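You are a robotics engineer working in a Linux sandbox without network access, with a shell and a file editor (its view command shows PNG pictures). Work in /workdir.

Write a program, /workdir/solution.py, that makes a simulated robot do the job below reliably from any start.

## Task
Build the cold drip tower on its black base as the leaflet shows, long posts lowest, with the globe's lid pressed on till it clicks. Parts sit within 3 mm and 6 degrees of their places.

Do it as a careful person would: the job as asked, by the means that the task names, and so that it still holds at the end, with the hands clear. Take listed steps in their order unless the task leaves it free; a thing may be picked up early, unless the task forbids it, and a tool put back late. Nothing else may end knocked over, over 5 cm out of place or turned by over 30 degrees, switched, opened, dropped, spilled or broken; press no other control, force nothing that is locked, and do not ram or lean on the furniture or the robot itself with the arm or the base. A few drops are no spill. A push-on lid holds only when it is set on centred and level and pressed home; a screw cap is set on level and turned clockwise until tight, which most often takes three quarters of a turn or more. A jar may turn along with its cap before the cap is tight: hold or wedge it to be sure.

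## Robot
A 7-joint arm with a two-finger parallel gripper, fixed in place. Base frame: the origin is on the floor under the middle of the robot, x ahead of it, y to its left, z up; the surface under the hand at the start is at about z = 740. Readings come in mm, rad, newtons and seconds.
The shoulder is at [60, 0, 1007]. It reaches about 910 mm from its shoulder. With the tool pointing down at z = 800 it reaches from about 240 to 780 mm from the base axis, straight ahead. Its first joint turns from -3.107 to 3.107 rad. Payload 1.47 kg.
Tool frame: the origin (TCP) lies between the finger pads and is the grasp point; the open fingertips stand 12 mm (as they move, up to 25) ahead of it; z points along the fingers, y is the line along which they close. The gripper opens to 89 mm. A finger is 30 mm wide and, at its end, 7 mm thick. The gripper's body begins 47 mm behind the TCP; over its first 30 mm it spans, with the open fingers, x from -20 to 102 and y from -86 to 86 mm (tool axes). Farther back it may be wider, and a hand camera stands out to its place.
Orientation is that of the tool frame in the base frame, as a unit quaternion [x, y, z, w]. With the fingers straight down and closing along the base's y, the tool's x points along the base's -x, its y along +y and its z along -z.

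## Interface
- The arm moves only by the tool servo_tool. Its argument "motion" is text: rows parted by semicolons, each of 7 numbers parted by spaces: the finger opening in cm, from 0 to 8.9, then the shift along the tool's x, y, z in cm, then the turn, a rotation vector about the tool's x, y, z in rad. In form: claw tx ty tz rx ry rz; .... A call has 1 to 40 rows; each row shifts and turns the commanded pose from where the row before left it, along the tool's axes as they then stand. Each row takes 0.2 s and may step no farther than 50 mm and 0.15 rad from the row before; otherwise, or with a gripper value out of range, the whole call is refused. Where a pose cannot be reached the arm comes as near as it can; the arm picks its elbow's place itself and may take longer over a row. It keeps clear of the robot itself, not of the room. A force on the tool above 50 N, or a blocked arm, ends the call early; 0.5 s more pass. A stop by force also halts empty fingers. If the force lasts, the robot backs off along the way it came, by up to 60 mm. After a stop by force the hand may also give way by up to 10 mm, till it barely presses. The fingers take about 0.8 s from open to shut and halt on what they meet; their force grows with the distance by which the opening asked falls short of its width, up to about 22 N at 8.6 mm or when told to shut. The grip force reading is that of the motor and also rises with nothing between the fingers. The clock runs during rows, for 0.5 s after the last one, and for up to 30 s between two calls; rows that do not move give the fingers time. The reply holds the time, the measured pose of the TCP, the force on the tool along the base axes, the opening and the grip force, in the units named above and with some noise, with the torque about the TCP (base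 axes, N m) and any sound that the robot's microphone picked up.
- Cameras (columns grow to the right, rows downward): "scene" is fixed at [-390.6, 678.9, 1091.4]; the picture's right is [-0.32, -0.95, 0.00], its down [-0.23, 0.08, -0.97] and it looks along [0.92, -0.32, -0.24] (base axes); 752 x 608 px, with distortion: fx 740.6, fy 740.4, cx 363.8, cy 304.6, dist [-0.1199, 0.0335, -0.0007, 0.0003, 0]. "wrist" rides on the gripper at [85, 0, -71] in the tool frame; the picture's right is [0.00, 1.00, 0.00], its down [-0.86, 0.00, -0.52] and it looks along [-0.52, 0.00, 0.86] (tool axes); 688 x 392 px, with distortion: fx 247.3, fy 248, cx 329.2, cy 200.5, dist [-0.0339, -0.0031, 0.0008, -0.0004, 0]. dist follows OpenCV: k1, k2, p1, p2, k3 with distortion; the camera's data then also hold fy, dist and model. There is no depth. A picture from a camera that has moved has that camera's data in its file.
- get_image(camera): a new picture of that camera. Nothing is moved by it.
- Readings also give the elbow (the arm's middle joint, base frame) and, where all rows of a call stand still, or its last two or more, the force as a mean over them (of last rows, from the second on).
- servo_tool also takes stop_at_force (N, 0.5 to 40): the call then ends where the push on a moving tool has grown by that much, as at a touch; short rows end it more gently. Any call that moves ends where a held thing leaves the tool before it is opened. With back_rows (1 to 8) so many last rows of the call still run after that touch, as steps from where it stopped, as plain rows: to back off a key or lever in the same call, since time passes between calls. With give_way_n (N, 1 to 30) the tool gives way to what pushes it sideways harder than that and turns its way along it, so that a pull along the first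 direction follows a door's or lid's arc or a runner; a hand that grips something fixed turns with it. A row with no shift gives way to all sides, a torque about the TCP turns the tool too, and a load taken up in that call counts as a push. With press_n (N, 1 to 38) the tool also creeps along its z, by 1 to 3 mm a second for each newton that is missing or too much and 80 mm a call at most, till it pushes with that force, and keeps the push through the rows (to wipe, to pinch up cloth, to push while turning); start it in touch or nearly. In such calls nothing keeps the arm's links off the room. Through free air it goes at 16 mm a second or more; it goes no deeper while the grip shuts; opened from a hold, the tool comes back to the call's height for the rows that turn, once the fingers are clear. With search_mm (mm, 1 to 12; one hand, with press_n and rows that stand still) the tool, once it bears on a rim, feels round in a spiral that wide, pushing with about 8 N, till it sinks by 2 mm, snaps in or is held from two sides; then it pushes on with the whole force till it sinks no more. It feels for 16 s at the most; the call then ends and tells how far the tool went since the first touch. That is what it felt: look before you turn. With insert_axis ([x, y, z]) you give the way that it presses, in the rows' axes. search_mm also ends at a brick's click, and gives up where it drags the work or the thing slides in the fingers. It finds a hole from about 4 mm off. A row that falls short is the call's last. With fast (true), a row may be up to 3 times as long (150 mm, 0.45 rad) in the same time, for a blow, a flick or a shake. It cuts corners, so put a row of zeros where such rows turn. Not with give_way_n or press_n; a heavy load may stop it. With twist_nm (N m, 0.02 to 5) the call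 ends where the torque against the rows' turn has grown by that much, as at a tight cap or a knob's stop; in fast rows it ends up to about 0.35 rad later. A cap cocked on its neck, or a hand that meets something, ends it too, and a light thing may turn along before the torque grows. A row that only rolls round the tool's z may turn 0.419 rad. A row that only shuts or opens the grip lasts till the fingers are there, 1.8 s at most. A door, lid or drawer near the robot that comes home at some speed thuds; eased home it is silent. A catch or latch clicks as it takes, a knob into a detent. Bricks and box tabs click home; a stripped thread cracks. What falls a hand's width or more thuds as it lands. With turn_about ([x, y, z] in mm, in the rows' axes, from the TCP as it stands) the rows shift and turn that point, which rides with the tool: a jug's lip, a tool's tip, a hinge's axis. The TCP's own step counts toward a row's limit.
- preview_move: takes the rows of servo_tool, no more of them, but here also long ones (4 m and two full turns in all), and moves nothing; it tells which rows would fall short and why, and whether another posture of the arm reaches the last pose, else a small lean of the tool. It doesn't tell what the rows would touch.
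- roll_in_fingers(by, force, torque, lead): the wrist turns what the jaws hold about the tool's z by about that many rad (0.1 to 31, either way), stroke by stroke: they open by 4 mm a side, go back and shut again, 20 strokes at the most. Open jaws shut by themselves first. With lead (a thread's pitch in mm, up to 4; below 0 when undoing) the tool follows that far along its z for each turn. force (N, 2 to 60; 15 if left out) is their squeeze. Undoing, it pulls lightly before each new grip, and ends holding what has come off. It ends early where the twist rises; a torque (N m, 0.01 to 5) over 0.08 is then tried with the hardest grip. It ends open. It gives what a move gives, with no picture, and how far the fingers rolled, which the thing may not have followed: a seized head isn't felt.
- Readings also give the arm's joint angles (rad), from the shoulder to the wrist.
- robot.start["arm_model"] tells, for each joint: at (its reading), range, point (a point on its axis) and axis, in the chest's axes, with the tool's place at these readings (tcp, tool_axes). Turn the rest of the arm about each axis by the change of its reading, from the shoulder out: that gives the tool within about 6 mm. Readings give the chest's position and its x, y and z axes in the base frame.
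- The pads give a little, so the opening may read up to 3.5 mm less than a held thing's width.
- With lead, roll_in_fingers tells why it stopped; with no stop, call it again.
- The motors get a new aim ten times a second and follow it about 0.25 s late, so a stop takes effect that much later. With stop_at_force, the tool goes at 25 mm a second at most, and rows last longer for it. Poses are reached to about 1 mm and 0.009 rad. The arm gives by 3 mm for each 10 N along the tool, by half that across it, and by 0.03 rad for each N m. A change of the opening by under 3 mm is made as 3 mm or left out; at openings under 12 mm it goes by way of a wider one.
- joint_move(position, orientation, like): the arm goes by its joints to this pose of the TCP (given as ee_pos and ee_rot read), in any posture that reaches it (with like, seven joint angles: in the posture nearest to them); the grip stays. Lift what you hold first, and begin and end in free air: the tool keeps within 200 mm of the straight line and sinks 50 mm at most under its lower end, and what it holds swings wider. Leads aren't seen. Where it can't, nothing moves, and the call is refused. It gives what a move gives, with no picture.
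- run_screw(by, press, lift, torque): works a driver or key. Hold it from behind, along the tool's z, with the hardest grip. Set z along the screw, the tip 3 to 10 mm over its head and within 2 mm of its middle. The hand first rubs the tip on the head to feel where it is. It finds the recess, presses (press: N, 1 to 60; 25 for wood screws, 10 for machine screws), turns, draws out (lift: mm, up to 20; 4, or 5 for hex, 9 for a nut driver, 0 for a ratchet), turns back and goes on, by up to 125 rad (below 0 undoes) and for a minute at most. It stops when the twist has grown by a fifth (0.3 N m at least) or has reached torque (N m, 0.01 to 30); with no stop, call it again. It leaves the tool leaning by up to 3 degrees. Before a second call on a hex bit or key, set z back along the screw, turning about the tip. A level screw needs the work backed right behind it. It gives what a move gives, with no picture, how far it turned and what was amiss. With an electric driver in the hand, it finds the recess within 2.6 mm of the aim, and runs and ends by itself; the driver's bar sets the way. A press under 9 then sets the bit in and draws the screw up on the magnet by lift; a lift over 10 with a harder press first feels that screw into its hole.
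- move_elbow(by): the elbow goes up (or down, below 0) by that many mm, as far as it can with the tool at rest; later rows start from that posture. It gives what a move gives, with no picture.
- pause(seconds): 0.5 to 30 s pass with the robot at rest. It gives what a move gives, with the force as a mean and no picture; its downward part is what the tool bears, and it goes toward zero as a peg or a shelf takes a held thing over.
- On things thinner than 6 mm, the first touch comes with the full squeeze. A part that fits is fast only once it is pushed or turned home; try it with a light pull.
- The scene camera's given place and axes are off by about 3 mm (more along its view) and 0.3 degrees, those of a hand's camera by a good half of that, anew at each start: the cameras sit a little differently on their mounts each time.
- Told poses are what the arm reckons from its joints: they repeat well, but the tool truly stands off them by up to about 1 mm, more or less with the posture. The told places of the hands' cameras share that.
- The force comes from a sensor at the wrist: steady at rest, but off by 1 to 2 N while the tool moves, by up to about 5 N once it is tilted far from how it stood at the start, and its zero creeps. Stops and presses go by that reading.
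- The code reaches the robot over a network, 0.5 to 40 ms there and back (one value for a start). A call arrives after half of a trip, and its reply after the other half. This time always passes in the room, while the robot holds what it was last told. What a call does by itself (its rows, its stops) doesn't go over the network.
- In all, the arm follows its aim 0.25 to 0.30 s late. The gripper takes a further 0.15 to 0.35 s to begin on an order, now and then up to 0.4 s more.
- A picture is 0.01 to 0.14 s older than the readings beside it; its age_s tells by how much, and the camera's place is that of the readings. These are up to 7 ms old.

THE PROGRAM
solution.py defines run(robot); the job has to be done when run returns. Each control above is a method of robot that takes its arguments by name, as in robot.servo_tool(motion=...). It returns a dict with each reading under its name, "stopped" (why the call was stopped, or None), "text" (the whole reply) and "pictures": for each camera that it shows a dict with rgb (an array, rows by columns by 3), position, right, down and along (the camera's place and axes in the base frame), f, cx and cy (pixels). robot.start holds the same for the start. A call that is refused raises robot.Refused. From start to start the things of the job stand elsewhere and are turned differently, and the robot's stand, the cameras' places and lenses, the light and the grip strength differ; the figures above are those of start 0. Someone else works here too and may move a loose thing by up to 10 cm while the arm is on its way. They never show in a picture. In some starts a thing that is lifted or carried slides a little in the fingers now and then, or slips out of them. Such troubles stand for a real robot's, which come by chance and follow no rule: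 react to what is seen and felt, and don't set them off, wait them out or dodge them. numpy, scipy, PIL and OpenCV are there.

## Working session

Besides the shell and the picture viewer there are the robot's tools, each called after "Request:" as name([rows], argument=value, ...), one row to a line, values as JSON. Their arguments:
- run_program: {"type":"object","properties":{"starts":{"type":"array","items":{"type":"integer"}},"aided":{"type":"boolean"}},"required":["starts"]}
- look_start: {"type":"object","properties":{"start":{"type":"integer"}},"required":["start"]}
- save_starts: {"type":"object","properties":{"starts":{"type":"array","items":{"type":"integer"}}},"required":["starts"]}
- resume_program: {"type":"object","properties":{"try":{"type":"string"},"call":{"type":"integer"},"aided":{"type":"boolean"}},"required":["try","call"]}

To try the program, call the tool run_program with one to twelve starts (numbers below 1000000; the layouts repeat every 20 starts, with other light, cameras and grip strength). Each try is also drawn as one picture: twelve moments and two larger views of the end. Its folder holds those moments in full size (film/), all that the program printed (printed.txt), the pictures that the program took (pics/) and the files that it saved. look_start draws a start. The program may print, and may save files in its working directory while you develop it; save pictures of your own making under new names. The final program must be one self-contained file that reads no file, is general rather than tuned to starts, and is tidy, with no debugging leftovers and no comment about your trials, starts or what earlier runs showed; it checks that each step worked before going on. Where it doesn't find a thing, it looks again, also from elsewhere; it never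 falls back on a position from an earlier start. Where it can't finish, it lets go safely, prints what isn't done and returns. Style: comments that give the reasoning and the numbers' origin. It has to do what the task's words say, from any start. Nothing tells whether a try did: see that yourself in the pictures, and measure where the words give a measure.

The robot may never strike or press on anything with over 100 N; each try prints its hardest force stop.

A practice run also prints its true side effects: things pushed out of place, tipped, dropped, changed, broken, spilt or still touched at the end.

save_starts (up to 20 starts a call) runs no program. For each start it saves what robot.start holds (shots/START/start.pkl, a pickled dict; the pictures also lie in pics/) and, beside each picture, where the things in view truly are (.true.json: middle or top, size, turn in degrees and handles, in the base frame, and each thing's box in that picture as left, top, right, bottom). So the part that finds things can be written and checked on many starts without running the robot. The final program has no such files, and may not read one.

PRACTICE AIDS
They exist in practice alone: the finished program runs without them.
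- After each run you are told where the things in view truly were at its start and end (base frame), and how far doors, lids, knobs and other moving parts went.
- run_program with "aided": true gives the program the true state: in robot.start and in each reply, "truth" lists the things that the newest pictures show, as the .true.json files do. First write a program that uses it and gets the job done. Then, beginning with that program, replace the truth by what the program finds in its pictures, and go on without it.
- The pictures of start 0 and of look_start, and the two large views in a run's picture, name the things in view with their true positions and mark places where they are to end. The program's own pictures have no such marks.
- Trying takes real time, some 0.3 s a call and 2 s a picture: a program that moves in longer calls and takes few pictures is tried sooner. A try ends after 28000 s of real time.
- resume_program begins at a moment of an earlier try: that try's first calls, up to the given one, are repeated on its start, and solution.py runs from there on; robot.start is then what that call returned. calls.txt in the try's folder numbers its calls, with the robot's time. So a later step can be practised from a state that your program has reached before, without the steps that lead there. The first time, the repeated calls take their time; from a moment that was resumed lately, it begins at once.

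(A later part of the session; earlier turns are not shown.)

View /workdir/runs/014_start3/film.png

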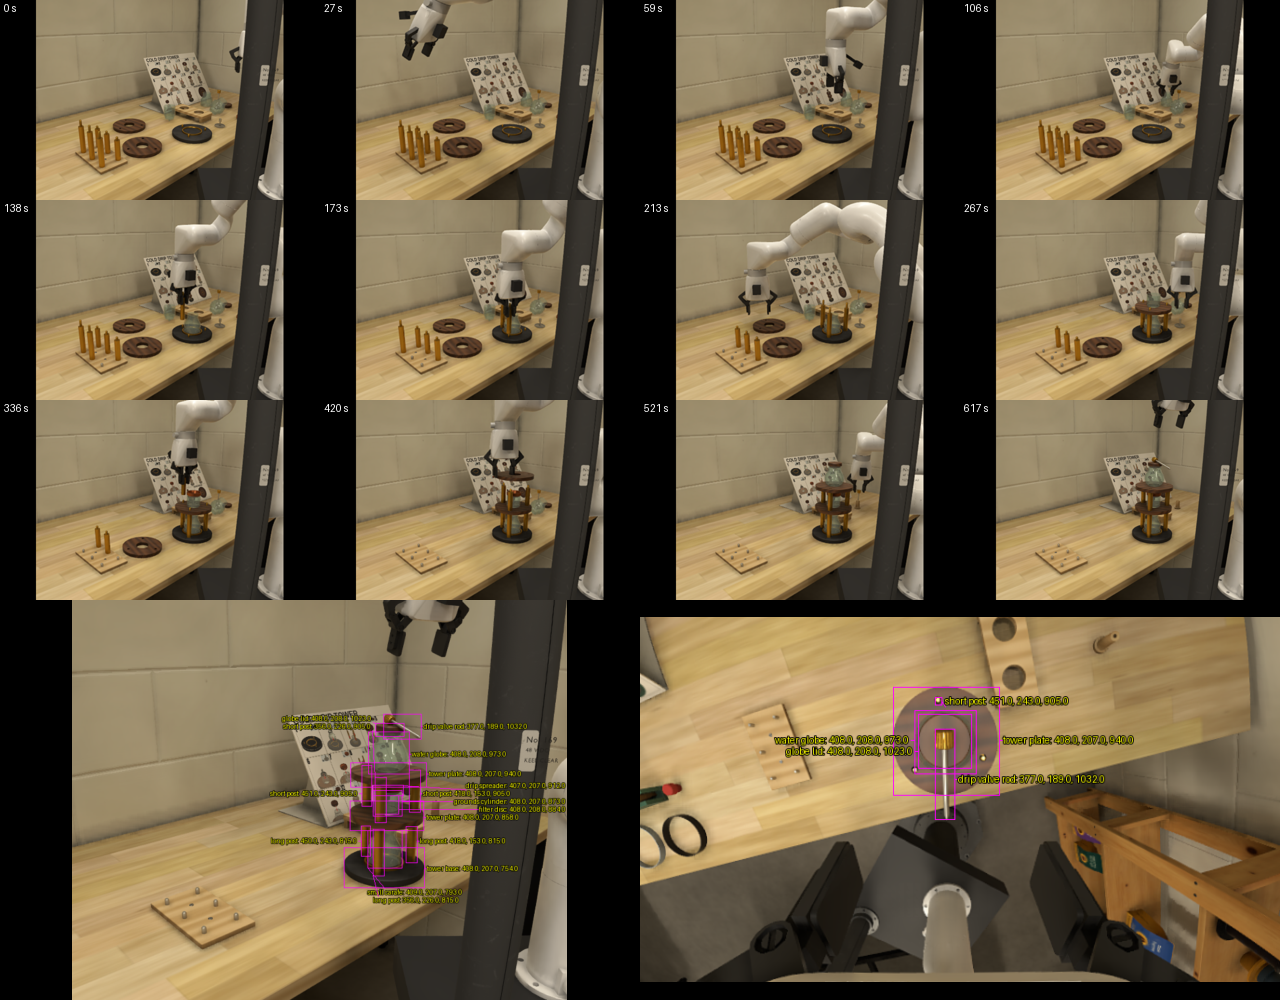

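```bash
cd /workdir; wc -l src/*; cat src/00_head.py src/10_parts.py
```

```text
   59 src/00_head.py
  182 src/10_parts.py
  291 src/20_see.py
  261 src/30_find.py
  275 src/40_plan.py
  125 src/45_order.py
   78 src/50_arm.py
  492 src/60_job.py
 1763 total
"""Builds the cold drip tower in the leaflet's order.

The parts are found by their colours in the wrist camera's pictures and measured by fitting their
outlines. For each part a grasp is chosen that is in reach and clear of all else, both where the part
stands and at the tower. Each part is set down by touch and then checked by its depth and by sight.
Lengths are in mm, angles in rad and forces in N.
"""
import functools

import cv2
import numpy as np
from scipy import ndimage, signal
from scipy.spatial.transform import Rotation

BENCH = 740.0                              # height of the bench top, from the task
SHOULDER = np.array([60.0, 0.0, 1007.0])   # from the task
UP = np.array([0.0, 0.0, 1.0])


class Trouble(Exception):
    """A step did not work out; the text says what was seen or felt."""


def unit(v):
    return v / np.maximum(np.linalg.norm(v, axis=-1, keepdims=True), 1e-9)


def turn(vector):
    return Rotation.from_rotvec(vector).as_matrix()


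def turn_z(angle):
    return turn(np.multiply.outer(angle, UP))


def turn_between(a, b):
    """The shortest turn that takes direction a to direction b, as a rotation vector."""
    axis = np.cross(a, b)
    size = np.linalg.norm(axis)
    return axis / size * np.arctan2(size, a @ b) if size > 1e-9 else np.array([np.pi * (a @ b < 0), 0, 0])


def wrap(angle, period=2 * np.pi):
    return (angle + period / 2) % period - period / 2


def ramp(x, zero, one):
    return np.clip((x - zero) / (one - zero), 0, 1)


def level(angle):
    """The level direction at this angle from the x axis."""
    return np.stack([np.cos(angle), np.sin(angle), np.zeros_like(angle, float)], -1)


def flat_gap(a, b):
    return float(np.hypot(a[0] - b[0], a[1] - b[1]))


# ------------------------------------------------------------------------------------------ the parts

class Shape:
    """A turned solid. Its cut lists (radius, height) corners, out from the middle of the foot, up the
    outside and back in. A detail is a further (cut, stuff) that stands at each of the three post places.
    Below the height bare the solid does not have its stuff's colour."""

    PAD, CELL = 80.0, 0.5

    def __init__(self, stuff, cut, detail=None, bare=0):
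        self.stuff, self.bare = stuff, bare
        self.cut = np.array(cut, float)
        self.radius, self.height = self.cut.max(0)
        self.pieces = [(self.cut, stuff, np.zeros(3))]
        if detail:
            self.pieces += [(np.array(detail[0], float), detail[1], place) for place in POST_PLACES]
        # A table of the signed distance over radius and height serves for sight lines and for clearances.
        grid = np.stack(np.meshgrid(np.arange(0, self.radius + self.PAD, self.CELL),
                                    np.arange(-self.PAD, self.height + self.PAD, self.CELL), indexing='ij'), -1)
        distance = np.full(grid.shape[:2], np.inf)
        inside = np.zeros(grid.shape[:2], bool)
        for a, b in zip(self.cut, np.roll(self.cut, -1, 0)):
            if (a[0] == 0 and b[0] == 0) or (a == b).all():
                continue
            share = np.clip((grid - a) @ (b - a) / ((b - a) @ (b - a)), 0, 1)
            distance = np.minimum(distance, np.linalg.norm(grid - a - share[..., None] * (b - a), axis=-1))
            if a[1] != b[1]:
                crossing = a[0] + (grid[..., 1] - a[1]) * (b[0] - a[0]) / (b[1] - a[1])
                inside ^= ((a[1] > grid[..., 1]) != (b[1] > grid[..., 1])) & (crossing > grid[..., 0])
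        self.table = np.where(inside, -distance, distance).astype(np.float32)

    def distance(self, points):
        """Signed distance of points given in the shape's own axes; far ones come out as PAD or more."""
        i = np.sqrt(points[..., 0] ** 2 + points[..., 1] ** 2) / self.CELL + 0.5
        j = (points[..., 2] + self.PAD) / self.CELL + 0.5
        return self.table[np.minimum(i, self.table.shape[0] - 1).astype(int),
                          np.clip(j, 0, self.table.shape[1] - 1).astype(int)]

    def skin(self, step):
        """Points about a step apart all over the surface."""
        rings = []
        for a, b in zip(self.cut[:-1], self.cut[1:]):
            for radius, height in np.linspace(a, b, int(np.linalg.norm(b - a) / step) + 2)[:-1]:
                angles = np.linspace(0, 2 * np.pi, int(2 * np.pi * radius / step) + 1, endpoint=False)
                rings.append(radius * level(angles + height) + height * UP)
        return np.concatenate(rings)


class Block:
    """A box that stands on the middle of its foot, with 46 mm holes at these places in its top."""

    stuff = 'wood'

    def __init__(self, length, width, height, holes=()):
        self.pieces = [(np.array([(30.0, 0), (23, 0), (23, -10)]), None, place) for place in holes]
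        self.half = np.array([length, width, height]) / 2
        self.radius, self.height = np.hypot(length, width) / 2, height

    def distance(self, points):
        x, y, z = np.moveaxis(np.abs(points - self.half[2] * UP) - self.half, -1, 0)
        outside = np.sqrt(np.maximum(x, 0) ** 2 + np.maximum(y, 0) ** 2 + np.maximum(z, 0) ** 2)
        return outside + np.minimum(np.maximum(np.maximum(x, y), z), 0)


def post_cut(body, length):
    return [(0, 0), (8.9, 0), (8.9, body), (4, body), (3.8, length - 1.5), (2.4, length), (0, length)]


# All sizes were measured on the parts of the kit. Hollows that no finger enters are left filled.
POST_PLACES = 56 * level(np.radians([0, 120, 240]))
RACK_HOLES = np.array([[-45.0, 0, 34], [45.0, 0, 34]])
SHAPES = {
    'base': Shape('black', [(0, 0), (80, 0), (80, 13.2), (77.2, 16), (0, 16)],
                  ([(4, 16), (3.8, 26.5), (2.4, 28), (0, 28)], 'brass')),
    'carafe': Shape('glass', [(0, 0), (31, 0), (33.2, 7), (33, 35.4), (21.8, 54), (21.8, 74), (0, 74)]),
    'long post': Shape('brass', post_cut(96, 119)),
    'short post': Shape('brass', post_cut(70, 82)),
    'plate': Shape('walnut', [(22.5, 0), (70.8, 0), (71, 12), (22.5, 12), (22.5, 0)],
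                   ([(8, 12), (4.5, 12), (4.5, 0)], None)),
    'cylinder': Shape('glass', [(0, 0), (3.6, 0), (3.8, 6), (21.2, 13.5), (21.3, 28), (26.8, 28), (27, 74),
                                (24.6, 74), (24.6, 31), (0, 31)]),
    'disc': Shape('steel', [(0, 0), (23, 0), (23.2, 3), (3, 3), (3, 23), (5.8, 23), (5.8, 35), (0, 35)]),
    'spreader': Shape('copper', [(0, 0), (23, 0), (23, 6), (27.5, 6), (27.9, 16), (0, 16)]),
    'globe': Shape('glass', [(0, 0), (3.8, 0), (4, 6), (20.5, 7), (21.4, 17), (27.4, 23.5), (32.3, 30.4), (35.6, 38.2),
                             (36.9, 46), (35.8, 56), (32.2, 66), (23.5, 76), (23.6, 96), (0, 96)]),
    'lid': Shape('walnut', [(4, 0), (21, 0), (21, 6), (25.5, 6), (25.8, 18), (4.3, 18), (4, 0)]),
    'rod': Shape('brass', [(0, 0), (3, 0), (3, 82), (8.8, 82), (8.8, 96), (0, 96)], bare=82),
    'rod stand': Shape('wood', [(0, 0), (16, 0), (16, 8), (9.3, 8), (9, 48), (0, 48)]),
    'post stand': Shape('wood', [(0, 0), (38, 0), (38, 10), (4, 10), (4, 22), (0, 22)]),   # one post's share of the board
    'rack': Block(190, 85, 34, RACK_HOLES),
    'leaflet': Block(440, 10, 310),
}


class Thing:
    """A shape at a place: foot is the middle of its foot, and the columns of axes are its own axes."""

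    def __init__(self, kind, foot, axes=None):
        self.kind, self.shape = kind, SHAPES[kind]
        self.foot = np.array(foot, float)
        self.axes = np.eye(3) if axes is None else np.array(axes, float)

    @property
    def axis(self):
        return self.axes[:, 2]

    @property
    def middle(self):
        return self.foot + self.axis * self.shape.height / 2

    @property
    def heart(self):
        """The middle of the part of it that has its colour."""
        return self.foot + self.axis * (self.shape.bare + self.shape.height) / 2

    @property
    def tilt(self):
        return float(np.arccos(np.clip(self.axis[2], -1, 1)))

    @property
    def yaw(self):
        return float(np.arctan2(self.axes[1, 0], self.axes[0, 0]))

    @property
    def span(self):
        """Radius of a ball round the middle that holds all of the thing."""
        return float(np.hypot(self.shape.radius, self.shape.height / 2))

    def place(self, points):
        return self.foot + points @ self.axes.T

    def distance(self, points):
        return self.shape.distance((points - self.foot) @ self.axes)

    def shift(self, step):
        """Moves by step[:3] and turns about the middle by step[3:]."""
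        middle = self.middle + step[:3]
        self.axes = turn(step[3:]) @ self.axes
        self.foot = middle - self.axis * self.shape.height / 2

    def copy(self, lift=0.0):
        return Thing(self.kind, self.foot + lift * UP, self.axes)


# ------------------------------------------------------------------------------------------- the hand

def fingertip(opening):
    """How far the fingertips stand ahead of the TCP; the fingers swing on links 54.7 mm long."""
    return float(np.sqrt(54.7 ** 2 - (opening / 2 - 9.5) ** 2) - 29.4)


def hand_blocks(opening):
    """The hand as blocks of 2 x 2 x 2 corners in tool axes, the two fingers' four blocks each coming first.
    Each is given by its x range and by (inner y, outer y, z) at its front and at its back."""
    half, tip = opening / 2, fingertip(opening)
    elbow_y, elbow_z = np.interp(opening, [0, 18, 50, 89], [51, 59, 73, 86]), tip - np.interp(opening, [0, 18, 50, 89], [60, 63, 73, 78])
    finger = [(-15, 15, (half, half + 7, tip), (half, half + 7, tip - 11)),
              (-15, 15, (half, half + 13, tip - 11), (half, half + 13, tip - 38)),
              (-17, 17, (half + 1, half + 20, tip - 38), (half + 1, half + 24, tip - 52)),
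              (-17, 17, (half + 4, half + 24, tip - 45), (30, elbow_y, elbow_z))]
    finger += [(x0, x1, (-a[0], -a[1], a[2]), (-b[0], -b[1], b[2])) for x0, x1, a, b in finger]
    rest = [(-20, 20, (-elbow_y, elbow_y, min(elbow_z, -47)), (-60, 60, -100)),   # the links' roots
            (-26, 26, (-53, 53, -47), (-53, 53, -90)),                             # the body
            (-38, 38, (-53, 53, -90), (-45, 45, -175)),
            (-56, -30, (-15, 15, -78), (-15, 15, -120)),                           # its connector
            (77, 112, (-14, 14, -60), (-14, 14, -100)),                            # the camera
            (30, 100, (-14, 14, -95), (-14, 14, -150))]                            # and its bracket
    return np.array([[[[(x, end[side], end[2]) for side in (0, 1)] for end in (front, back)] for x in (x0, x1)]
                     for x0, x1, front, back in finger + rest], float)


def block_skin(corners, step):
    """Points about a step apart on the faces of one such block."""
    points = corners
    for axis in range(3):
        low, high = np.take(points, 0, axis), np.take(points, 1, axis)
        points = np.linspace(low, high, int(np.linalg.norm(high - low, axis=-1).max() / step) + 2, axis=axis)
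    outer = np.ones(points.shape[:3], bool)
    outer[1:-1, 1:-1, 1:-1] = False
    return points[outer]
```

```bash
cd /workdir; cat src/20_see.py
```

```text
# ------------------------------------------------------------------------------------------- pictures

class Camera:
    """What all pictures of one camera share: how it truly sits on its mount, and its view of the bench wood."""

    def __init__(self):
        self.offset = np.zeros(6)   # shift and turn from the told place, in the camera's own axes
        self.wood = None

    def wood_colour(self, logs):
        """The log colour of the bench wood. The tint holds for a whole run, the brightness does not."""
        logs = logs[::3, ::3].reshape(-1, 3)
        tint = np.c_[logs[:, 0] - logs[:, 1], logs[:, 1] - logs[:, 2]]
        middle, spread = ((0.19, 0.55), (0.16, 0.32)) if self.wood is None else (-np.diff(self.wood), (0.04, 0.07))
        wood = logs[(np.abs(tint - middle) < spread).all(1) & (logs[:, 1] > np.log(70))]
        if len(wood) < 0.05 * len(logs):
            return np.log([170.0, 145.0, 98.0]) if self.wood is None else self.wood
        colour = np.median(wood, 0)
        return colour if self.wood is None else self.wood + np.mean(colour - self.wood)


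class View:
    """One picture, with its colours taken relative to the bench wood so that the light drops out."""

    def __init__(self, picture, camera, hand=None):
        self.camera = camera
        self.told_place = np.array(picture['position'], float)
        self.told_axes = Rotation.from_matrix(np.array([picture['right'], picture['down'], picture['along']]).T).as_matrix()
        self.focal = np.array([picture['f'], picture.get('fy', picture['f'])])
        self.centre = np.array([picture['cx'], picture['cy']])
        self.dist = np.array(picture.get('dist', [0] * 5), float)
        self.size = np.array(picture['rgb'].shape[1::-1])
        self.offset = None

        rgb = cv2.GaussianBlur(picture['rgb'].astype(np.float32), (0, 0), 0.7) + 4
        self.wood = camera.wood_colour(np.log(rgb))
        rgb /= np.exp(self.wood).astype(np.float32)
        # Edges are sought in mixes that are linear in the colour, so that blur does not shift them. Each mix
        # is scaled by about twice what the wood's own grain gives: redness, warmth, lightness.
        self.mixes = rgb @ np.array([[1 / 0.03, -1.35 / 0.03, 0.35 / 0.03], [0, 1 / 0.08, -1 / 0.08],
                                     [0.33 / 0.15] * 3], np.float32).T
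        # In log colours grey lies at a warmth of -0.31 from the wood, and redness is 0 for both of them.
        logs = np.log(rgb)
        light, warm = logs[..., 1], logs[..., 1] - logs[..., 2]
        red = logs[..., 0] - logs[..., 1] - 0.35 * warm
        grey = ramp(warm, -0.1, -0.2) * ramp(np.abs(red), 0.08, 0.04)
        # Glass is greener than the bench, whose warmer planks are a little green too, but never as green as paint.
        tint = red + np.interp(warm, [-0.25, -0.1, 0, 0.15], [0, -0.012, 0, 0.05])
        stuffs = {'glass': ramp(tint, -0.015, -0.05) * ramp(red, -0.24, -0.18) * ramp(warm, 0.2, 0.1) * ramp(light, -1.1, -0.8),
                  'walnut': ramp(red, 0.04, 0.1) * ramp(red, 0.34, 0.26) * ramp(light, -0.05, -0.25),
                  'copper': ramp(red, 0.16, 0.3),
                  'brass': ramp(warm, 0.18, 0.36) * ramp(red, 0.16, 0.08),
                  'steel': grey * ramp(light, -0.75, -0.55),
                  'black': grey * ramp(light, -0.35, -0.55),
                  'wood': ramp(np.abs(red), 0.06, 0.035) * ramp(np.abs(warm), 0.17, 0.1) * ramp(light, -0.9, -0.6)}
        self.stuffs = {name: (255 * share).astype(np.uint8) for name, share in stuffs.items()}
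        self.open = np.full(light.shape, 255, np.uint8)   # where the hand is not in the way
        if hand is not None:
            self.mask_hand(*hand)

    def mask_hand(self, tcp, tool, opening):
        for corners in hand_blocks(opening)[:10]:
            pixels, ahead = self.project(tcp + block_skin(corners, 8) @ tool.T, margin=-300)
            if ahead.sum() > 2:
                cv2.fillConvexPoly(self.open, cv2.convexHull(pixels[ahead].astype(np.int32)), 0)
        self.open = cv2.erode(self.open, np.ones((9, 9), np.uint8))

    def centre_on_fingers(self, tcp, tool, opening):
        """Shifts the camera sideways so that the fingers lie evenly about the tool's middle. What they hold is
        then seen where it is reckoned to be, and its seat is measured against that."""
        across = np.arange(-60, 60.1, 0.25)
        points = np.stack(np.broadcast_arrays(15.0, across, fingertip(opening) - np.arange(3, 36, 2)[:, None]), -1)
        light = np.log(np.maximum(sample(self.mixes, self.project(tcp + points @ tool.T)[0])[..., 2], 0.1))
        slopes = np.diff(light, axis=1) * (np.abs(np.abs(across[1:]) - opening / 2 - 7) < 11)
        # An edge and its mirror image have opposite slopes, so folding them shows twice the middle's offset.
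        folded = signal.fftconvolve(slopes, slopes, axes=1).sum(0)
        near = folded[len(folded) // 2 - 16:len(folded) // 2 + 17]
        self.camera.offset = self.camera.offset - [(np.argmin(near) - 16) * 0.25 / 2, 0, 0, 0, 0, 0]

    def pose(self):
        """The camera's place and axes with its mount's error taken out."""
        if self.offset is not self.camera.offset:
            self.offset = self.camera.offset
            self.corrected = (self.told_place + self.told_axes @ self.offset[:3], self.told_axes @ turn(self.offset[3:]))
        return self.corrected

    def project(self, points, margin=2):
        """The pixels of points, and which of them fall in the picture."""
        place, axes = self.pose()
        local = ((points - place) @ axes).astype(np.float32)
        depth = np.maximum(local[..., 2], 1e-3)
        x, y = np.clip(local[..., 0] / depth, -3, 3), np.clip(local[..., 1] / depth, -3, 3)
        k1, k2, p1, p2, k3 = self.dist.tolist()
        r2 = x * x + y * y
        gain = 1 + r2 * (k1 + r2 * (k2 + r2 * k3))
        u = (x * gain + 2 * p1 * x * y + p2 * (r2 + 2 * x * x)) * float(self.focal[0]) + float(self.centre[0])
        v = (y * gain + p1 * (r2 + 2 * y * y) + 2 * p2 * x * y) * float(self.focal[1]) + float(self.centre[1])
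        # Far off the axis the lens model folds back into the picture, hence the bound on r2.
        seen = (r2 < 4) & (u > margin) & (v > margin) & (u < self.size[0] - 1 - margin) & (v < self.size[1] - 1 - margin)
        return np.stack([u, v], -1), seen

    def shows(self, points):
        """Which of the points are in the picture and not behind the hand."""
        pixels, seen = self.project(points)
        return seen & (sample(self.open, pixels) > 200)

    def silhouette(self, thing, from_height=0):
        """Where in the picture a turned thing is, as a mask of zeros and ones."""
        mask = np.zeros(self.open.shape, np.uint8)
        cut = thing.shape.cut[thing.shape.cut[:, 1] >= from_height]
        rings = cut[:, None, :1] * level(np.linspace(0, 2 * np.pi, 24, endpoint=False)) + cut[:, None, 1:] * UP
        pixels, seen = self.project(thing.place(rings), margin=-300)
        pixels = (pixels * 8).astype(np.int32)
        for i in np.flatnonzero(seen[:-1].all(1) & seen[1:].all(1)):
            cv2.fillConvexPoly(mask, cv2.convexHull(pixels[i:i + 2].reshape(-1, 2)), 1, shift=3)
        if cut[0, 0] > 10 and seen.all():   # what shows through a plate's hole
            ends = [cv2.fillConvexPoly(np.zeros_like(mask), pixels[i], 1, shift=3) for i in (0, -2)]
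            mask[(ends[0] & ends[1]) > 0] = 0
        return mask

    def telling(self, stuff):
        """How much each pixel says on whether this stuff is there: glass shows its tint only before wood,
        and other stuffs lose theirs behind glass."""
        if stuff == 'glass':
            return cv2.min(cv2.add(self.stuffs['glass'], self.stuffs['wood']), self.open)
        return cv2.min(255 - self.stuffs['glass'] // 2, self.open)


def sample(layer, pixels):
    """Bilinear samples of a picture at an array of pixels of any shape."""
    flat = pixels.reshape(-1, 2)
    padded = np.zeros(((len(flat) // 1024 + 1) * 1024, 2), np.float32)
    padded[:len(flat)] = flat
    values = cv2.remap(layer, padded.reshape(-1, 1024, 2), None, cv2.INTER_LINEAR, borderMode=cv2.BORDER_REPLICATE)
    return values.reshape((-1,) + layer.shape[2:])[:len(flat)].reshape(pixels.shape[:-1] + layer.shape[2:])


# ----------------------------------------------------------------------------------- fitting outlines

def cut_outline(cut, eye, step):
    """Edge points of one turned piece as seen from eye, in its own axes: the points, the edge's direction,
    the way out of the solid, and whether the edge is a border against the background or only a crease."""
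    runs = np.diff(cut, axis=0)
    normals = unit(runs[:, ::-1] * [1, -1])
    away, bearing = max(np.hypot(eye[0], eye[1]), 1e-6), np.arctan2(eye[1], eye[0])
    found = []
    for (radius, height), before, after in zip(cut[1:-1], normals[:-1], normals[1:]):
        bend = before[0] * after[1] - before[1] * after[0]
        if radius == 0 or bend <= 0:
            continue
        out = level(np.linspace(0, 2 * np.pi, max(10, int(2 * np.pi * radius / step)), endpoint=False))
        facing = [n[0] * (out @ eye - radius) + n[1] * (eye[2] - height) > 0 for n in (before, after)]
        border = facing[0] != facing[1]
        keep = border | (facing[0] & facing[1] & (bend > 0.9))
        both = before + after
        found.append((radius * out[keep] + height * UP, np.cross(UP, out[keep]), both[0] * out[keep] + both[1] * UP, border[keep]))
    for start, run, normal in zip(cut, runs, normals):
        if normal[0] < 0.05:
            continue
        cosine = (start[0] - normal[1] * (eye[2] - start[1]) / normal[0]) / away
        count = int(np.linalg.norm(run) / step)
        if abs(cosine) < 1 and count:
            radii, heights = (start + (np.arange(count)[:, None] + 0.5) / count * run).T
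            for out in level(bearing + np.array([1, -1]) * np.arccos(cosine)):
                found.append((np.outer(radii, out) + np.outer(heights, UP), np.tile(run[0] * out + run[1] * UP, (count, 1)),
                              np.tile(normal[0] * out + normal[1] * UP, (count, 1)), np.ones(count, bool)))
    return [np.concatenate(column) for column in zip(*found)] if found else None


def hidden(points, eye, things):
    """Which of the points lie behind one of the things."""
    lengths = np.linalg.norm(eye - points, axis=1)
    ways = (eye - points) / lengths[:, None]
    blocked = np.zeros(len(points), bool)
    for thing in things:
        nearest = np.einsum('ij,ij->i', thing.middle - points, ways)
        inside = thing.span ** 2 - np.sum((thing.middle - points) ** 2, 1) + nearest ** 2
        rays = np.flatnonzero((inside > 0) & (nearest > -thing.span) & ~blocked)
        if len(rays):
            chord = np.sqrt(inside[rays])
            along = np.linspace(np.maximum(nearest[rays] - chord, 1), np.clip(nearest[rays] + chord, 1, lengths[rays]), 40, axis=1)
            blocked[rays] = thing.distance(points[rays, None] + along[..., None] * ways[rays, None]).min(1) < -0.3
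    return blocked


class Edges:
    """For one thing in one view: the points of its outline, and the picture's edges across each of them."""

    def __init__(self, thing, view, others, reach):
        eye = view.pose()[0]
        scale = np.linalg.norm(thing.middle - eye) / view.focal[0]
        blockers = [thing] + [other for other in others if other is not thing and other.shape.stuff != 'glass']
        parts = []
        for cut, stuff, place in thing.shape.pieces:
            found = cut_outline(cut, (eye - thing.foot) @ thing.axes - place, max(3.5 * scale, 2.0))
            if found is not None:
                parts.append(self.search(thing, view, stuff, thing.place(found[0] + place), found[1] @ thing.axes.T,
                                         found[2] @ thing.axes.T, found[3], blockers, reach))
        self.points, self.across, self.pixel, self.offsets, self.strengths = (np.concatenate(c) for c in zip(*parts))

    @staticmethod
    def search(thing, view, stuff, points, along, outward, border, blockers, reach):
        eye, axes = view.pose()
        sight = points - eye
        across = unit(np.cross(along, sight))
        across *= np.sign(np.einsum('ij,ij->i', across, outward))[:, None]
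        keep = view.shows(points)
        keep[keep] = ~hidden(points[keep] + 0.6 * (across + unit(outward))[keep], eye, blockers)
        points, across, sight, border = points[keep], across[keep], sight[keep], border[keep]
        # Half-pixel steps across the edge, each the mean of three samples along it.
        pixel = (sight @ axes[:, 2]) / view.focal[0]
        steps = np.arange(-2 * reach - 5, 2 * reach + 6) / 2
        lines = points[:, None] + steps[:, None] * (pixel[:, None] * across)[:, None]
        beside = (pixel[:, None] * unit(np.cross(sight, across)))[:, None]
        pixels = view.project(np.stack([lines - 1.2 * beside, lines, lines + 1.2 * beside]))[0]
        mixes = sample(view.mixes, pixels).mean(0)
        change = mixes[:, 4:] - mixes[:, :-4]
        if stuff == 'glass':
            # Glass makes whatever lies behind it greener, so only a rise in redness outward counts in full.
            change[..., 0] *= np.where(border[:, None] & (change[..., 0] < 0), 0.3, 1.3)
        slope = np.linalg.norm(change, axis=-1)[:, 2:-2]
        before, here, after = slope[:, :-2], slope[:, 1:-1], slope[:, 2:]
        peak = (here > before) & (here >= after) & (sample(view.open, pixels[1])[:, 5:-5] > 200)
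        offsets = steps[5:-5] + 0.25 * peak * (before - after) / np.minimum(before - 2 * here + after, -1e-6)
        strengths = peak * here ** 3 / (here ** 3 + 1.0)
        if stuff is not None:
            # An edge counts for more where the part's own colour ends at it.
            share = sample(view.stuffs[stuff], pixels).mean(0) / 255
            ends = np.clip(0.45 + 0.55 * (share[:, :-10] - share[:, 10:]) + 0.2 * share[:, :-10], 0.1, 1)
            strengths *= np.where(border[:, None], ends, 0.3)
        else:
            strengths *= 0.6
        return points, across, pixel, offsets, strengths

    def rates(self, pivot):
        """How many pixels each point moves across its edge for a shift, and for a turn about the pivot."""
        return np.c_[self.across, np.cross(self.points - pivot, self.across)] / self.pixel[:, None]

    def pull(self, moved, window):
        """Each point's miss to the edges within about a window of it, and how sure that is."""
        miss = self.offsets - moved[:, None]
        weights = self.strengths * np.exp(-0.5 * (miss / window) ** 2)
        total = weights.sum(1)
        return (weights * miss).sum(1) / (total + 1e-9), np.minimum(total, 1)


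def freedom(sideways=0.0, upward=0.0, tilt=0.0, yaw=0.0):
    """The motions that a fit may make, as columns scaled by how far off each is likely to be."""
    spreads = np.array([sideways, sideways, upward, tilt, tilt, yaw])
    return np.diag(spreads)[:, spreads > 0]


def fit(jobs, views, others, reaches=(8, 4, 3), mount=None):
    """Moves each (thing, freedom) of jobs so that its outline falls on the edges in the views. With mount,
    a freedom too, the views' camera is corrected as well. Gives each thing's share of outline on an edge."""
    sizes = [free.shape[1] for _, free in jobs] + [0 if mount is None else mount.shape[1]]
    slots = np.split(np.arange(sum(sizes)), np.cumsum(sizes)[:-1])
    total = np.zeros(sum(sizes))
    for reach in reaches:
        terms = []
        for index, (thing, free) in enumerate(jobs):
            for view in views:
                if not view.project(thing.middle, margin=-40)[1]:
                    continue
                edges = Edges(thing, view, others, reach)
                rates = np.zeros((len(edges.points), len(total)))
                rates[:, slots[index]] = edges.rates(thing.middle) @ free
                if mount is not None:
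                    eye, axes = view.pose()
                    rates[:, slots[-1]] = -edges.rates(eye) @ np.kron(np.eye(2), axes) @ mount
                terms.append((index, edges, rates))
        step = np.zeros(len(total))
        for window in np.geomspace(reach / 2, 0.8, 6):
            # Neighbouring points err together, so each counts as if it were good to 2 pixels only.
            normal, right = 4 * np.eye(len(total)), -4 * (total + step)
            for _, edges, rates in terms:
                miss, sure = edges.pull(rates @ step, window)
                normal += (rates.T * sure) @ rates
                right += (rates.T * sure) @ miss
            step += np.linalg.solve(normal, right)
        total += step
        for (thing, free), slot in zip(jobs, slots):
            thing.shift(free @ step[slot])
        if mount is not None:
            views[0].camera.offset = views[0].camera.offset + mount @ step[slots[-1]]
    support = np.zeros((len(jobs), 2))
    for index, edges, rates in terms:
        support[index] += edges.pull(rates @ step, 1.0)[1].sum(), len(rates)
    return support[:, 0] / np.maximum(support[:, 1], 20)
```

```bash
cd /workdir; cat src/30_find.py
```

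```text
# ------------------------------------------------------------------------------------- finding things

CELL = 4.0   # of the maps of the bench

# How each kind can come to rest, as (tilt in degrees, height of its lowest point over the bench). Posts stand
# on a 10 mm board, the rod 6 mm up in its stand, and glass may sit in the rack, on a plate or lean on something.
RESTS = {
    'base': [(0, 0)], 'plate': [(0, 0)],
    'long post': [(0, 10)], 'short post': [(0, 10)], 'rod': [(0, 6)],
    'lid': [(0, 0)], 'spreader': [(0, 0)], 'disc': [(0, 0)],
    'carafe': [(0, 0), (90, 0)],
    'cylinder': [(0, 0), (0, 6), (25, 0), (70, 0)],
    'globe': [(0, 0), (0, 13), (25, 0), (59, 0)],
}
# The further rests of parts that have been dropped or knocked.
FALLEN = {'long post': [(0, 0), (90, 0)], 'short post': [(0, 0), (90, 0)], 'rod': [(86, 0)], 'disc': [(61, 0)]}


def vote(views, stuff, points):
    """The share of the views that show this stuff at each point."""
    yes, asked = np.zeros(points.shape[:-1]), np.full(points.shape[:-1], 0.1 * len(views))
    for view in views:
        pixels, seen = view.project(points)
        weight = seen * (sample(view.telling(stuff), pixels) / 255)
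        yes += np.minimum(sample(view.stuffs[stuff], pixels) / 255, weight)
        asked += weight
    return yes / asked


def bench_map(centre, half):
    """A square grid of points on the bench."""
    steps = np.arange(-half, half + CELL / 2, CELL)
    x, y = np.meshgrid(centre[0] + steps, centre[1] + steps, indexing='ij')
    return np.stack([x, y, np.full_like(x, BENCH)], -1)


def peaks(score, apart, least, most):
    """The cells of a map's highest separate peaks."""
    tops = np.argwhere((score == ndimage.maximum_filter(score, 2 * int(apart / CELL) + 1)) & (score > least))
    return [tuple(cell) for cell in sorted(tops, key=lambda cell: -score[tuple(cell)])[:most]]


def round_mean(layer, radius):
    size = 2 * int(radius / CELL) + 1
    disc = cv2.getStructuringElement(cv2.MORPH_ELLIPSE, (size, size)).astype(float)
    return cv2.filter2D(layer, -1, disc / disc.sum(), borderType=cv2.BORDER_CONSTANT)


def likeness(thing, views, others):
    """From 0 to 1, how well the thing's silhouette and the patch of its colour cover each other."""
    both, either = 0.0, 100.0
    for view in views:
        if not view.project(thing.middle)[1]:
            continue
        eye = view.pose()[0]
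        away = np.linalg.norm(thing.heart - eye)
        own = view.silhouette(thing, thing.shape.bare)
        rim = cv2.dilate(own, np.ones((3, 3), np.uint8), iterations=int(7 * view.focal[0] / away) + 1)
        x, y, w, h = cv2.boundingRect(rim)
        box = np.s_[y:y + h, x:x + w]
        weight = view.telling(thing.shape.stuff)[box] / 255.0 * rim[box]
        for other in others:
            if other is thing or other.shape.stuff == 'wood':
                continue
            apart = np.linalg.norm(np.cross(unit(thing.middle - eye), other.middle - eye))
            if apart < other.span + thing.span * np.linalg.norm(other.middle - eye) / away:
                covered = view.silhouette(other, other.shape.bare)[box] > 0
                if np.linalg.norm(other.middle - eye) < away and other.shape.stuff != 'glass':
                    weight[covered] = 0
                elif other.shape.stuff == thing.shape.stuff:
                    weight[covered & (own[box] == 0)] = 0
        colour = np.minimum(view.stuffs[thing.shape.stuff][box] / 255.0, weight)
        both += (colour * own[box]).sum()
        either += np.where(own[box], weight, colour).sum()
    return both / either


def presence(thing, views, others):
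    """From 0 to 1, how well both the edges and the colours in the views speak for a thing just where it is."""
    sure = [edges.pull(np.zeros(len(edges.points)), 1.2)[1] for edges in (Edges(thing, view, others, 2) for view in views)]
    return float(np.sqrt(sum(map(np.sum, sure)) / max(sum(map(len, sure)), 20) * likeness(thing, views, others)))


def overlaps(thing, other):
    """Whether two things would fill much of the same room."""
    if np.linalg.norm(thing.middle - other.middle) > thing.span + other.span:
        return False
    depth = -other.distance(thing.place(thing.shape.skin(8))).min()
    return depth > min(7, other.shape.radius / 3) or np.linalg.norm(thing.middle - other.middle) < 15


def find_yaw(thing, views):
    """Turns a base or plate so that its three pins or holes fall where the ring through them changes colour."""
    angles = np.radians(np.arange(0, 360, 2))
    ring = thing.foot + 56 * level(angles) + (24 if thing.kind == 'base' else 12) * UP
    change = np.zeros(len(angles))
    for view in views:
        seen = view.shows(ring)
        if seen.sum() > 40:
            mixes = sample(view.mixes, view.project(ring)[0])
            around = ndimage.median_filter(mixes, (15, 1), mode='wrap')
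            change += seen * np.minimum(np.linalg.norm(mixes - around, axis=1), 3)
    thing.axes = turn_z(angles[np.argmax(ndimage.uniform_filter1d(change.reshape(3, -1).sum(0), 3, mode='wrap'))])


def settle(thing, views, others, reaches=(8, 4, 3)):
    """Fits a thing that rests somewhere, and gives the share of its outline that lies on edges."""
    if thing.shape.stuff == 'glass':
        support = fit([(thing, freedom(5, 3, 0.15))], views, others, reaches)[0]
        if thing.tilt > 0.1:   # glass on its 8 mm spout falls over before it leans this far
            return support
        thing.shift(np.r_[0, 0, 0, turn_between(thing.axis, UP)])
        rest = min((BENCH + lift for tilt, lift in RESTS[thing.kind] if not tilt), key=lambda z: abs(z - thing.foot[2]))
        known = abs(rest - thing.foot[2]) < 5
        thing.foot[2] = rest if known else thing.foot[2]
        return fit([(thing, freedom(3, 0 if known else 2))], views, others, (4, 3))[0]
    if thing.tilt > 0.1:
        return fit([(thing, freedom(5, 2, 0.05, 0.2))], views, others, reaches)[0]
    return fit([(thing, freedom(5, 0, 0, 0.05 * (len(thing.shape.pieces) > 1)))], views, others, reaches)[0]


def candidates(kind, rests, views, grid, allowed, others, most):
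    """Fitted poses of this kind, each with a score, at so many of the spots that show its colour."""
    shape = SHAPES[kind]
    marks = shape.skin(shape.radius / 2.5)
    marks = marks[marks[:, 2] >= shape.bare]
    heart = marks.mean(0)
    marks = (marks[::len(marks) // 70 + 1] - heart) * 0.93
    poses = []   # for each rest: the axes that it can have, and the height of the heart
    for tilt, lift in rests:
        axes = turn(np.radians(tilt) * level(np.linspace(0, 2 * np.pi, 16 if tilt else 1, endpoint=False)))
        poses.append((axes, BENCH + lift - ((shape.skin(5) - heart) @ axes[0].T)[:, 2].min()))
    score = np.zeros(allowed.shape)
    for height in {round(height / 10) * 10 for _, height in poses}:
        layer = np.zeros(allowed.shape)
        layer[allowed] = vote(views, shape.stuff, grid[allowed] + (height - BENCH) * UP)
        for other in others:
            if other.shape.stuff == shape.stuff:
                layer[other.distance(grid + (height - BENCH) * UP) < 4] = 0
        score = np.maximum(score, round_mean(layer, shape.radius))
    nudges = (bench_map([0, 0], 12) - BENCH * UP).reshape(-1, 3)
    found = []
    for cell in peaks(score * allowed, max(shape.radius, 20), 0.15, most):
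        trials = []
        for axes, height in poses:
            hearts = grid[cell] + (height - BENCH) * UP + nudges[::1 if len(axes) == 1 else 2]
            shares = vote(views, shape.stuff, hearts[:, None, None] + marks @ axes.transpose(0, 2, 1)).mean(-1)
            best = shares.max(0)
            bearings = np.flatnonzero((best >= np.roll(best, 1)) & (best >= np.roll(best, -1)))
            for j in bearings[np.argsort(-best[bearings])][:2]:
                trials.append((best[j], Thing(kind, hearts[np.argmax(shares[:, j])] - axes[j] @ heart, axes[j])))
        for share, thing in trials:
            if share > max(0.2, max(share for share, _ in trials) - 0.12):
                if len(shape.pieces) > 1:
                    settle(thing, views, others, (8,))
                    find_yaw(thing, views)
                thing.score = np.sqrt(settle(thing, views, others) * likeness(thing, views, others))
                found.append(thing)
    return found


# Kinds that could be taken for one another are sought together. Large parts come before the small ones of the
# same colour, and glass, which is the faintest, comes last.
GROUPS = [['base'], ['plate'], ['long post', 'short post'], ['rod'], ['lid'], ['spreader'], ['disc'],
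          ['carafe', 'cylinder', 'globe']]


def find_parts(wanted, views, grid, allowed, known, fallen=False):
    """Finds the wanted kinds, each as often as it is listed, clear of the known things."""
    bases = [thing for thing in known if thing.kind == 'base']

    def rank(thing):
        """The kit is laid out within about 450 mm of its base; what stands farther off may be other people's."""
        return thing.score * (1 - 0.4 * ramp(flat_gap(thing.foot, bases[0].foot), 480, 650) if bases else 1)

    found = []
    for group in GROUPS:
        missing = [kind for kind in wanted if kind in group]
        pool = []
        for kind in dict.fromkeys(missing):
            rests = RESTS[kind] + FALLEN.get(kind, []) * fallen
            pool += candidates(kind, rests, views, grid, allowed, known + found, 2 * len(missing) + 2)
        for thing in sorted(pool, key=rank, reverse=True):
            if rank(thing) > 0.3 and thing.kind in missing and not any(
                    overlaps(thing, other) for other in known + found if other.shape.stuff != 'wood'):
                missing.remove(thing.kind)
                found.append(thing)
    return found


def best_match(template, angles, allowed):
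    """The score, cell and angle at which a template fits best. template(u, v, angle) gives pairs of a map and
    its weights, for offsets u along and v across the angle."""
    offsets = bench_map([0, 0], 260) - BENCH * UP
    best = (-np.inf, None, None)
    for angle in angles:
        pairs = template(offsets @ level(angle), offsets @ level(angle + np.pi / 2), angle)
        score = sum(cv2.filter2D(layer.astype(np.float32), -1, weights.astype(np.float32), borderType=cv2.BORDER_CONSTANT)
                    for layer, weights in pairs)
        cell = np.unravel_index(np.argmax(np.where(allowed, score, -np.inf)), score.shape)
        best = max(best, (score[cell], cell, angle), key=lambda match: match[0])
    return best


def find_bench(views, grid):
    """The cells of the map that are on the bench: all that its largest patch of wood encloses."""
    wood = ndimage.binary_opening(round_mean(vote(views, 'wood', grid), 10) > 0.55, iterations=3)
    labels, count = ndimage.label(wood)
    if not count:
        return wood
    cells = np.argwhere(labels == 1 + np.argmax(np.bincount(labels.ravel())[1:]))
    return cv2.fillConvexPoly(np.zeros(wood.shape, np.uint8), cv2.convexHull(cells[:, ::-1].astype(np.int32)), 1) > 0


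def find_leaflets(views, grid, bench):
    """Leaflets stand on a straight foot with white behind it and wood before it, and lean back by 30 degrees."""
    wood = vote(views, 'wood', grid)
    white = ndimage.grey_closing(vote(views, 'steel', grid), 9) * (1 - wood)
    leaflets = []

    def template(u, v, _):
        along = np.abs(u) < 210
        behind, before = along & (v > 0) & (v < 50), along & (v < 0) & (v > -30)
        ends = (np.abs(np.abs(u) - 230) < 20) & (v > 0) & (v < 50)
        return [(white, (behind * 1.0 - before - ends) / behind.sum()), (wood, -1.0 * behind / behind.sum())]

    allowed = ndimage.binary_erosion(bench, iterations=8)   # the grey floor behind the bench's edge looks much the same
    for _ in range(2):
        score, cell, angle = best_match(template, np.radians(np.arange(0, 360, 5)), allowed)
        if score < 0.3:
            break
        score, cell, angle = best_match(template, angle + np.radians(np.arange(-3, 4)), allowed)
        leaflets.append(Thing('leaflet', grid[cell], turn_z(angle) @ turn([-np.radians(28), 0, 0])))
        allowed &= np.linalg.norm(grid - grid[cell], axis=-1) > 400
    return leaflets


def find_rack(views, grid, allowed):
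    """The rack is wood on wood, so it is known by the edges of its top and of its two holes."""
    top = grid + SHAPES['rack'].height * UP
    slopes, count = np.zeros((2,) + allowed.shape), np.zeros(allowed.shape)
    for view in views:
        pixels, seen = view.project(top)
        seen = ndimage.binary_erosion(seen & (sample(view.open, pixels) > 200))
        light = sample(view.mixes, pixels)[..., 2]
        slopes += seen * np.tanh(np.array(np.gradient(light)) / 0.6)
        count += seen
    slopes /= count + 1

    def template(u, v, angle):
        # The top is lighter than the shadow round it and in its holes.
        holes = np.hypot(np.abs(u) - 45, v) - 23
        lit = ramp(np.minimum(np.minimum(95 - np.abs(u), 42.5 - np.abs(v)), holes), -3, 3)
        weights = np.array(np.gradient(lit)) * np.where(holes < 10, 2, 1)
        return zip(slopes, weights / np.abs(weights).sum())

    score, cell, angle = best_match(template, np.radians(np.arange(0, 180, 5)), allowed)
    score, cell, angle = best_match(template, angle + np.radians(np.arange(-3, 4)), allowed)
    return [Thing('rack', grid[cell], turn_z(angle))] if score > 0.2 else []
```

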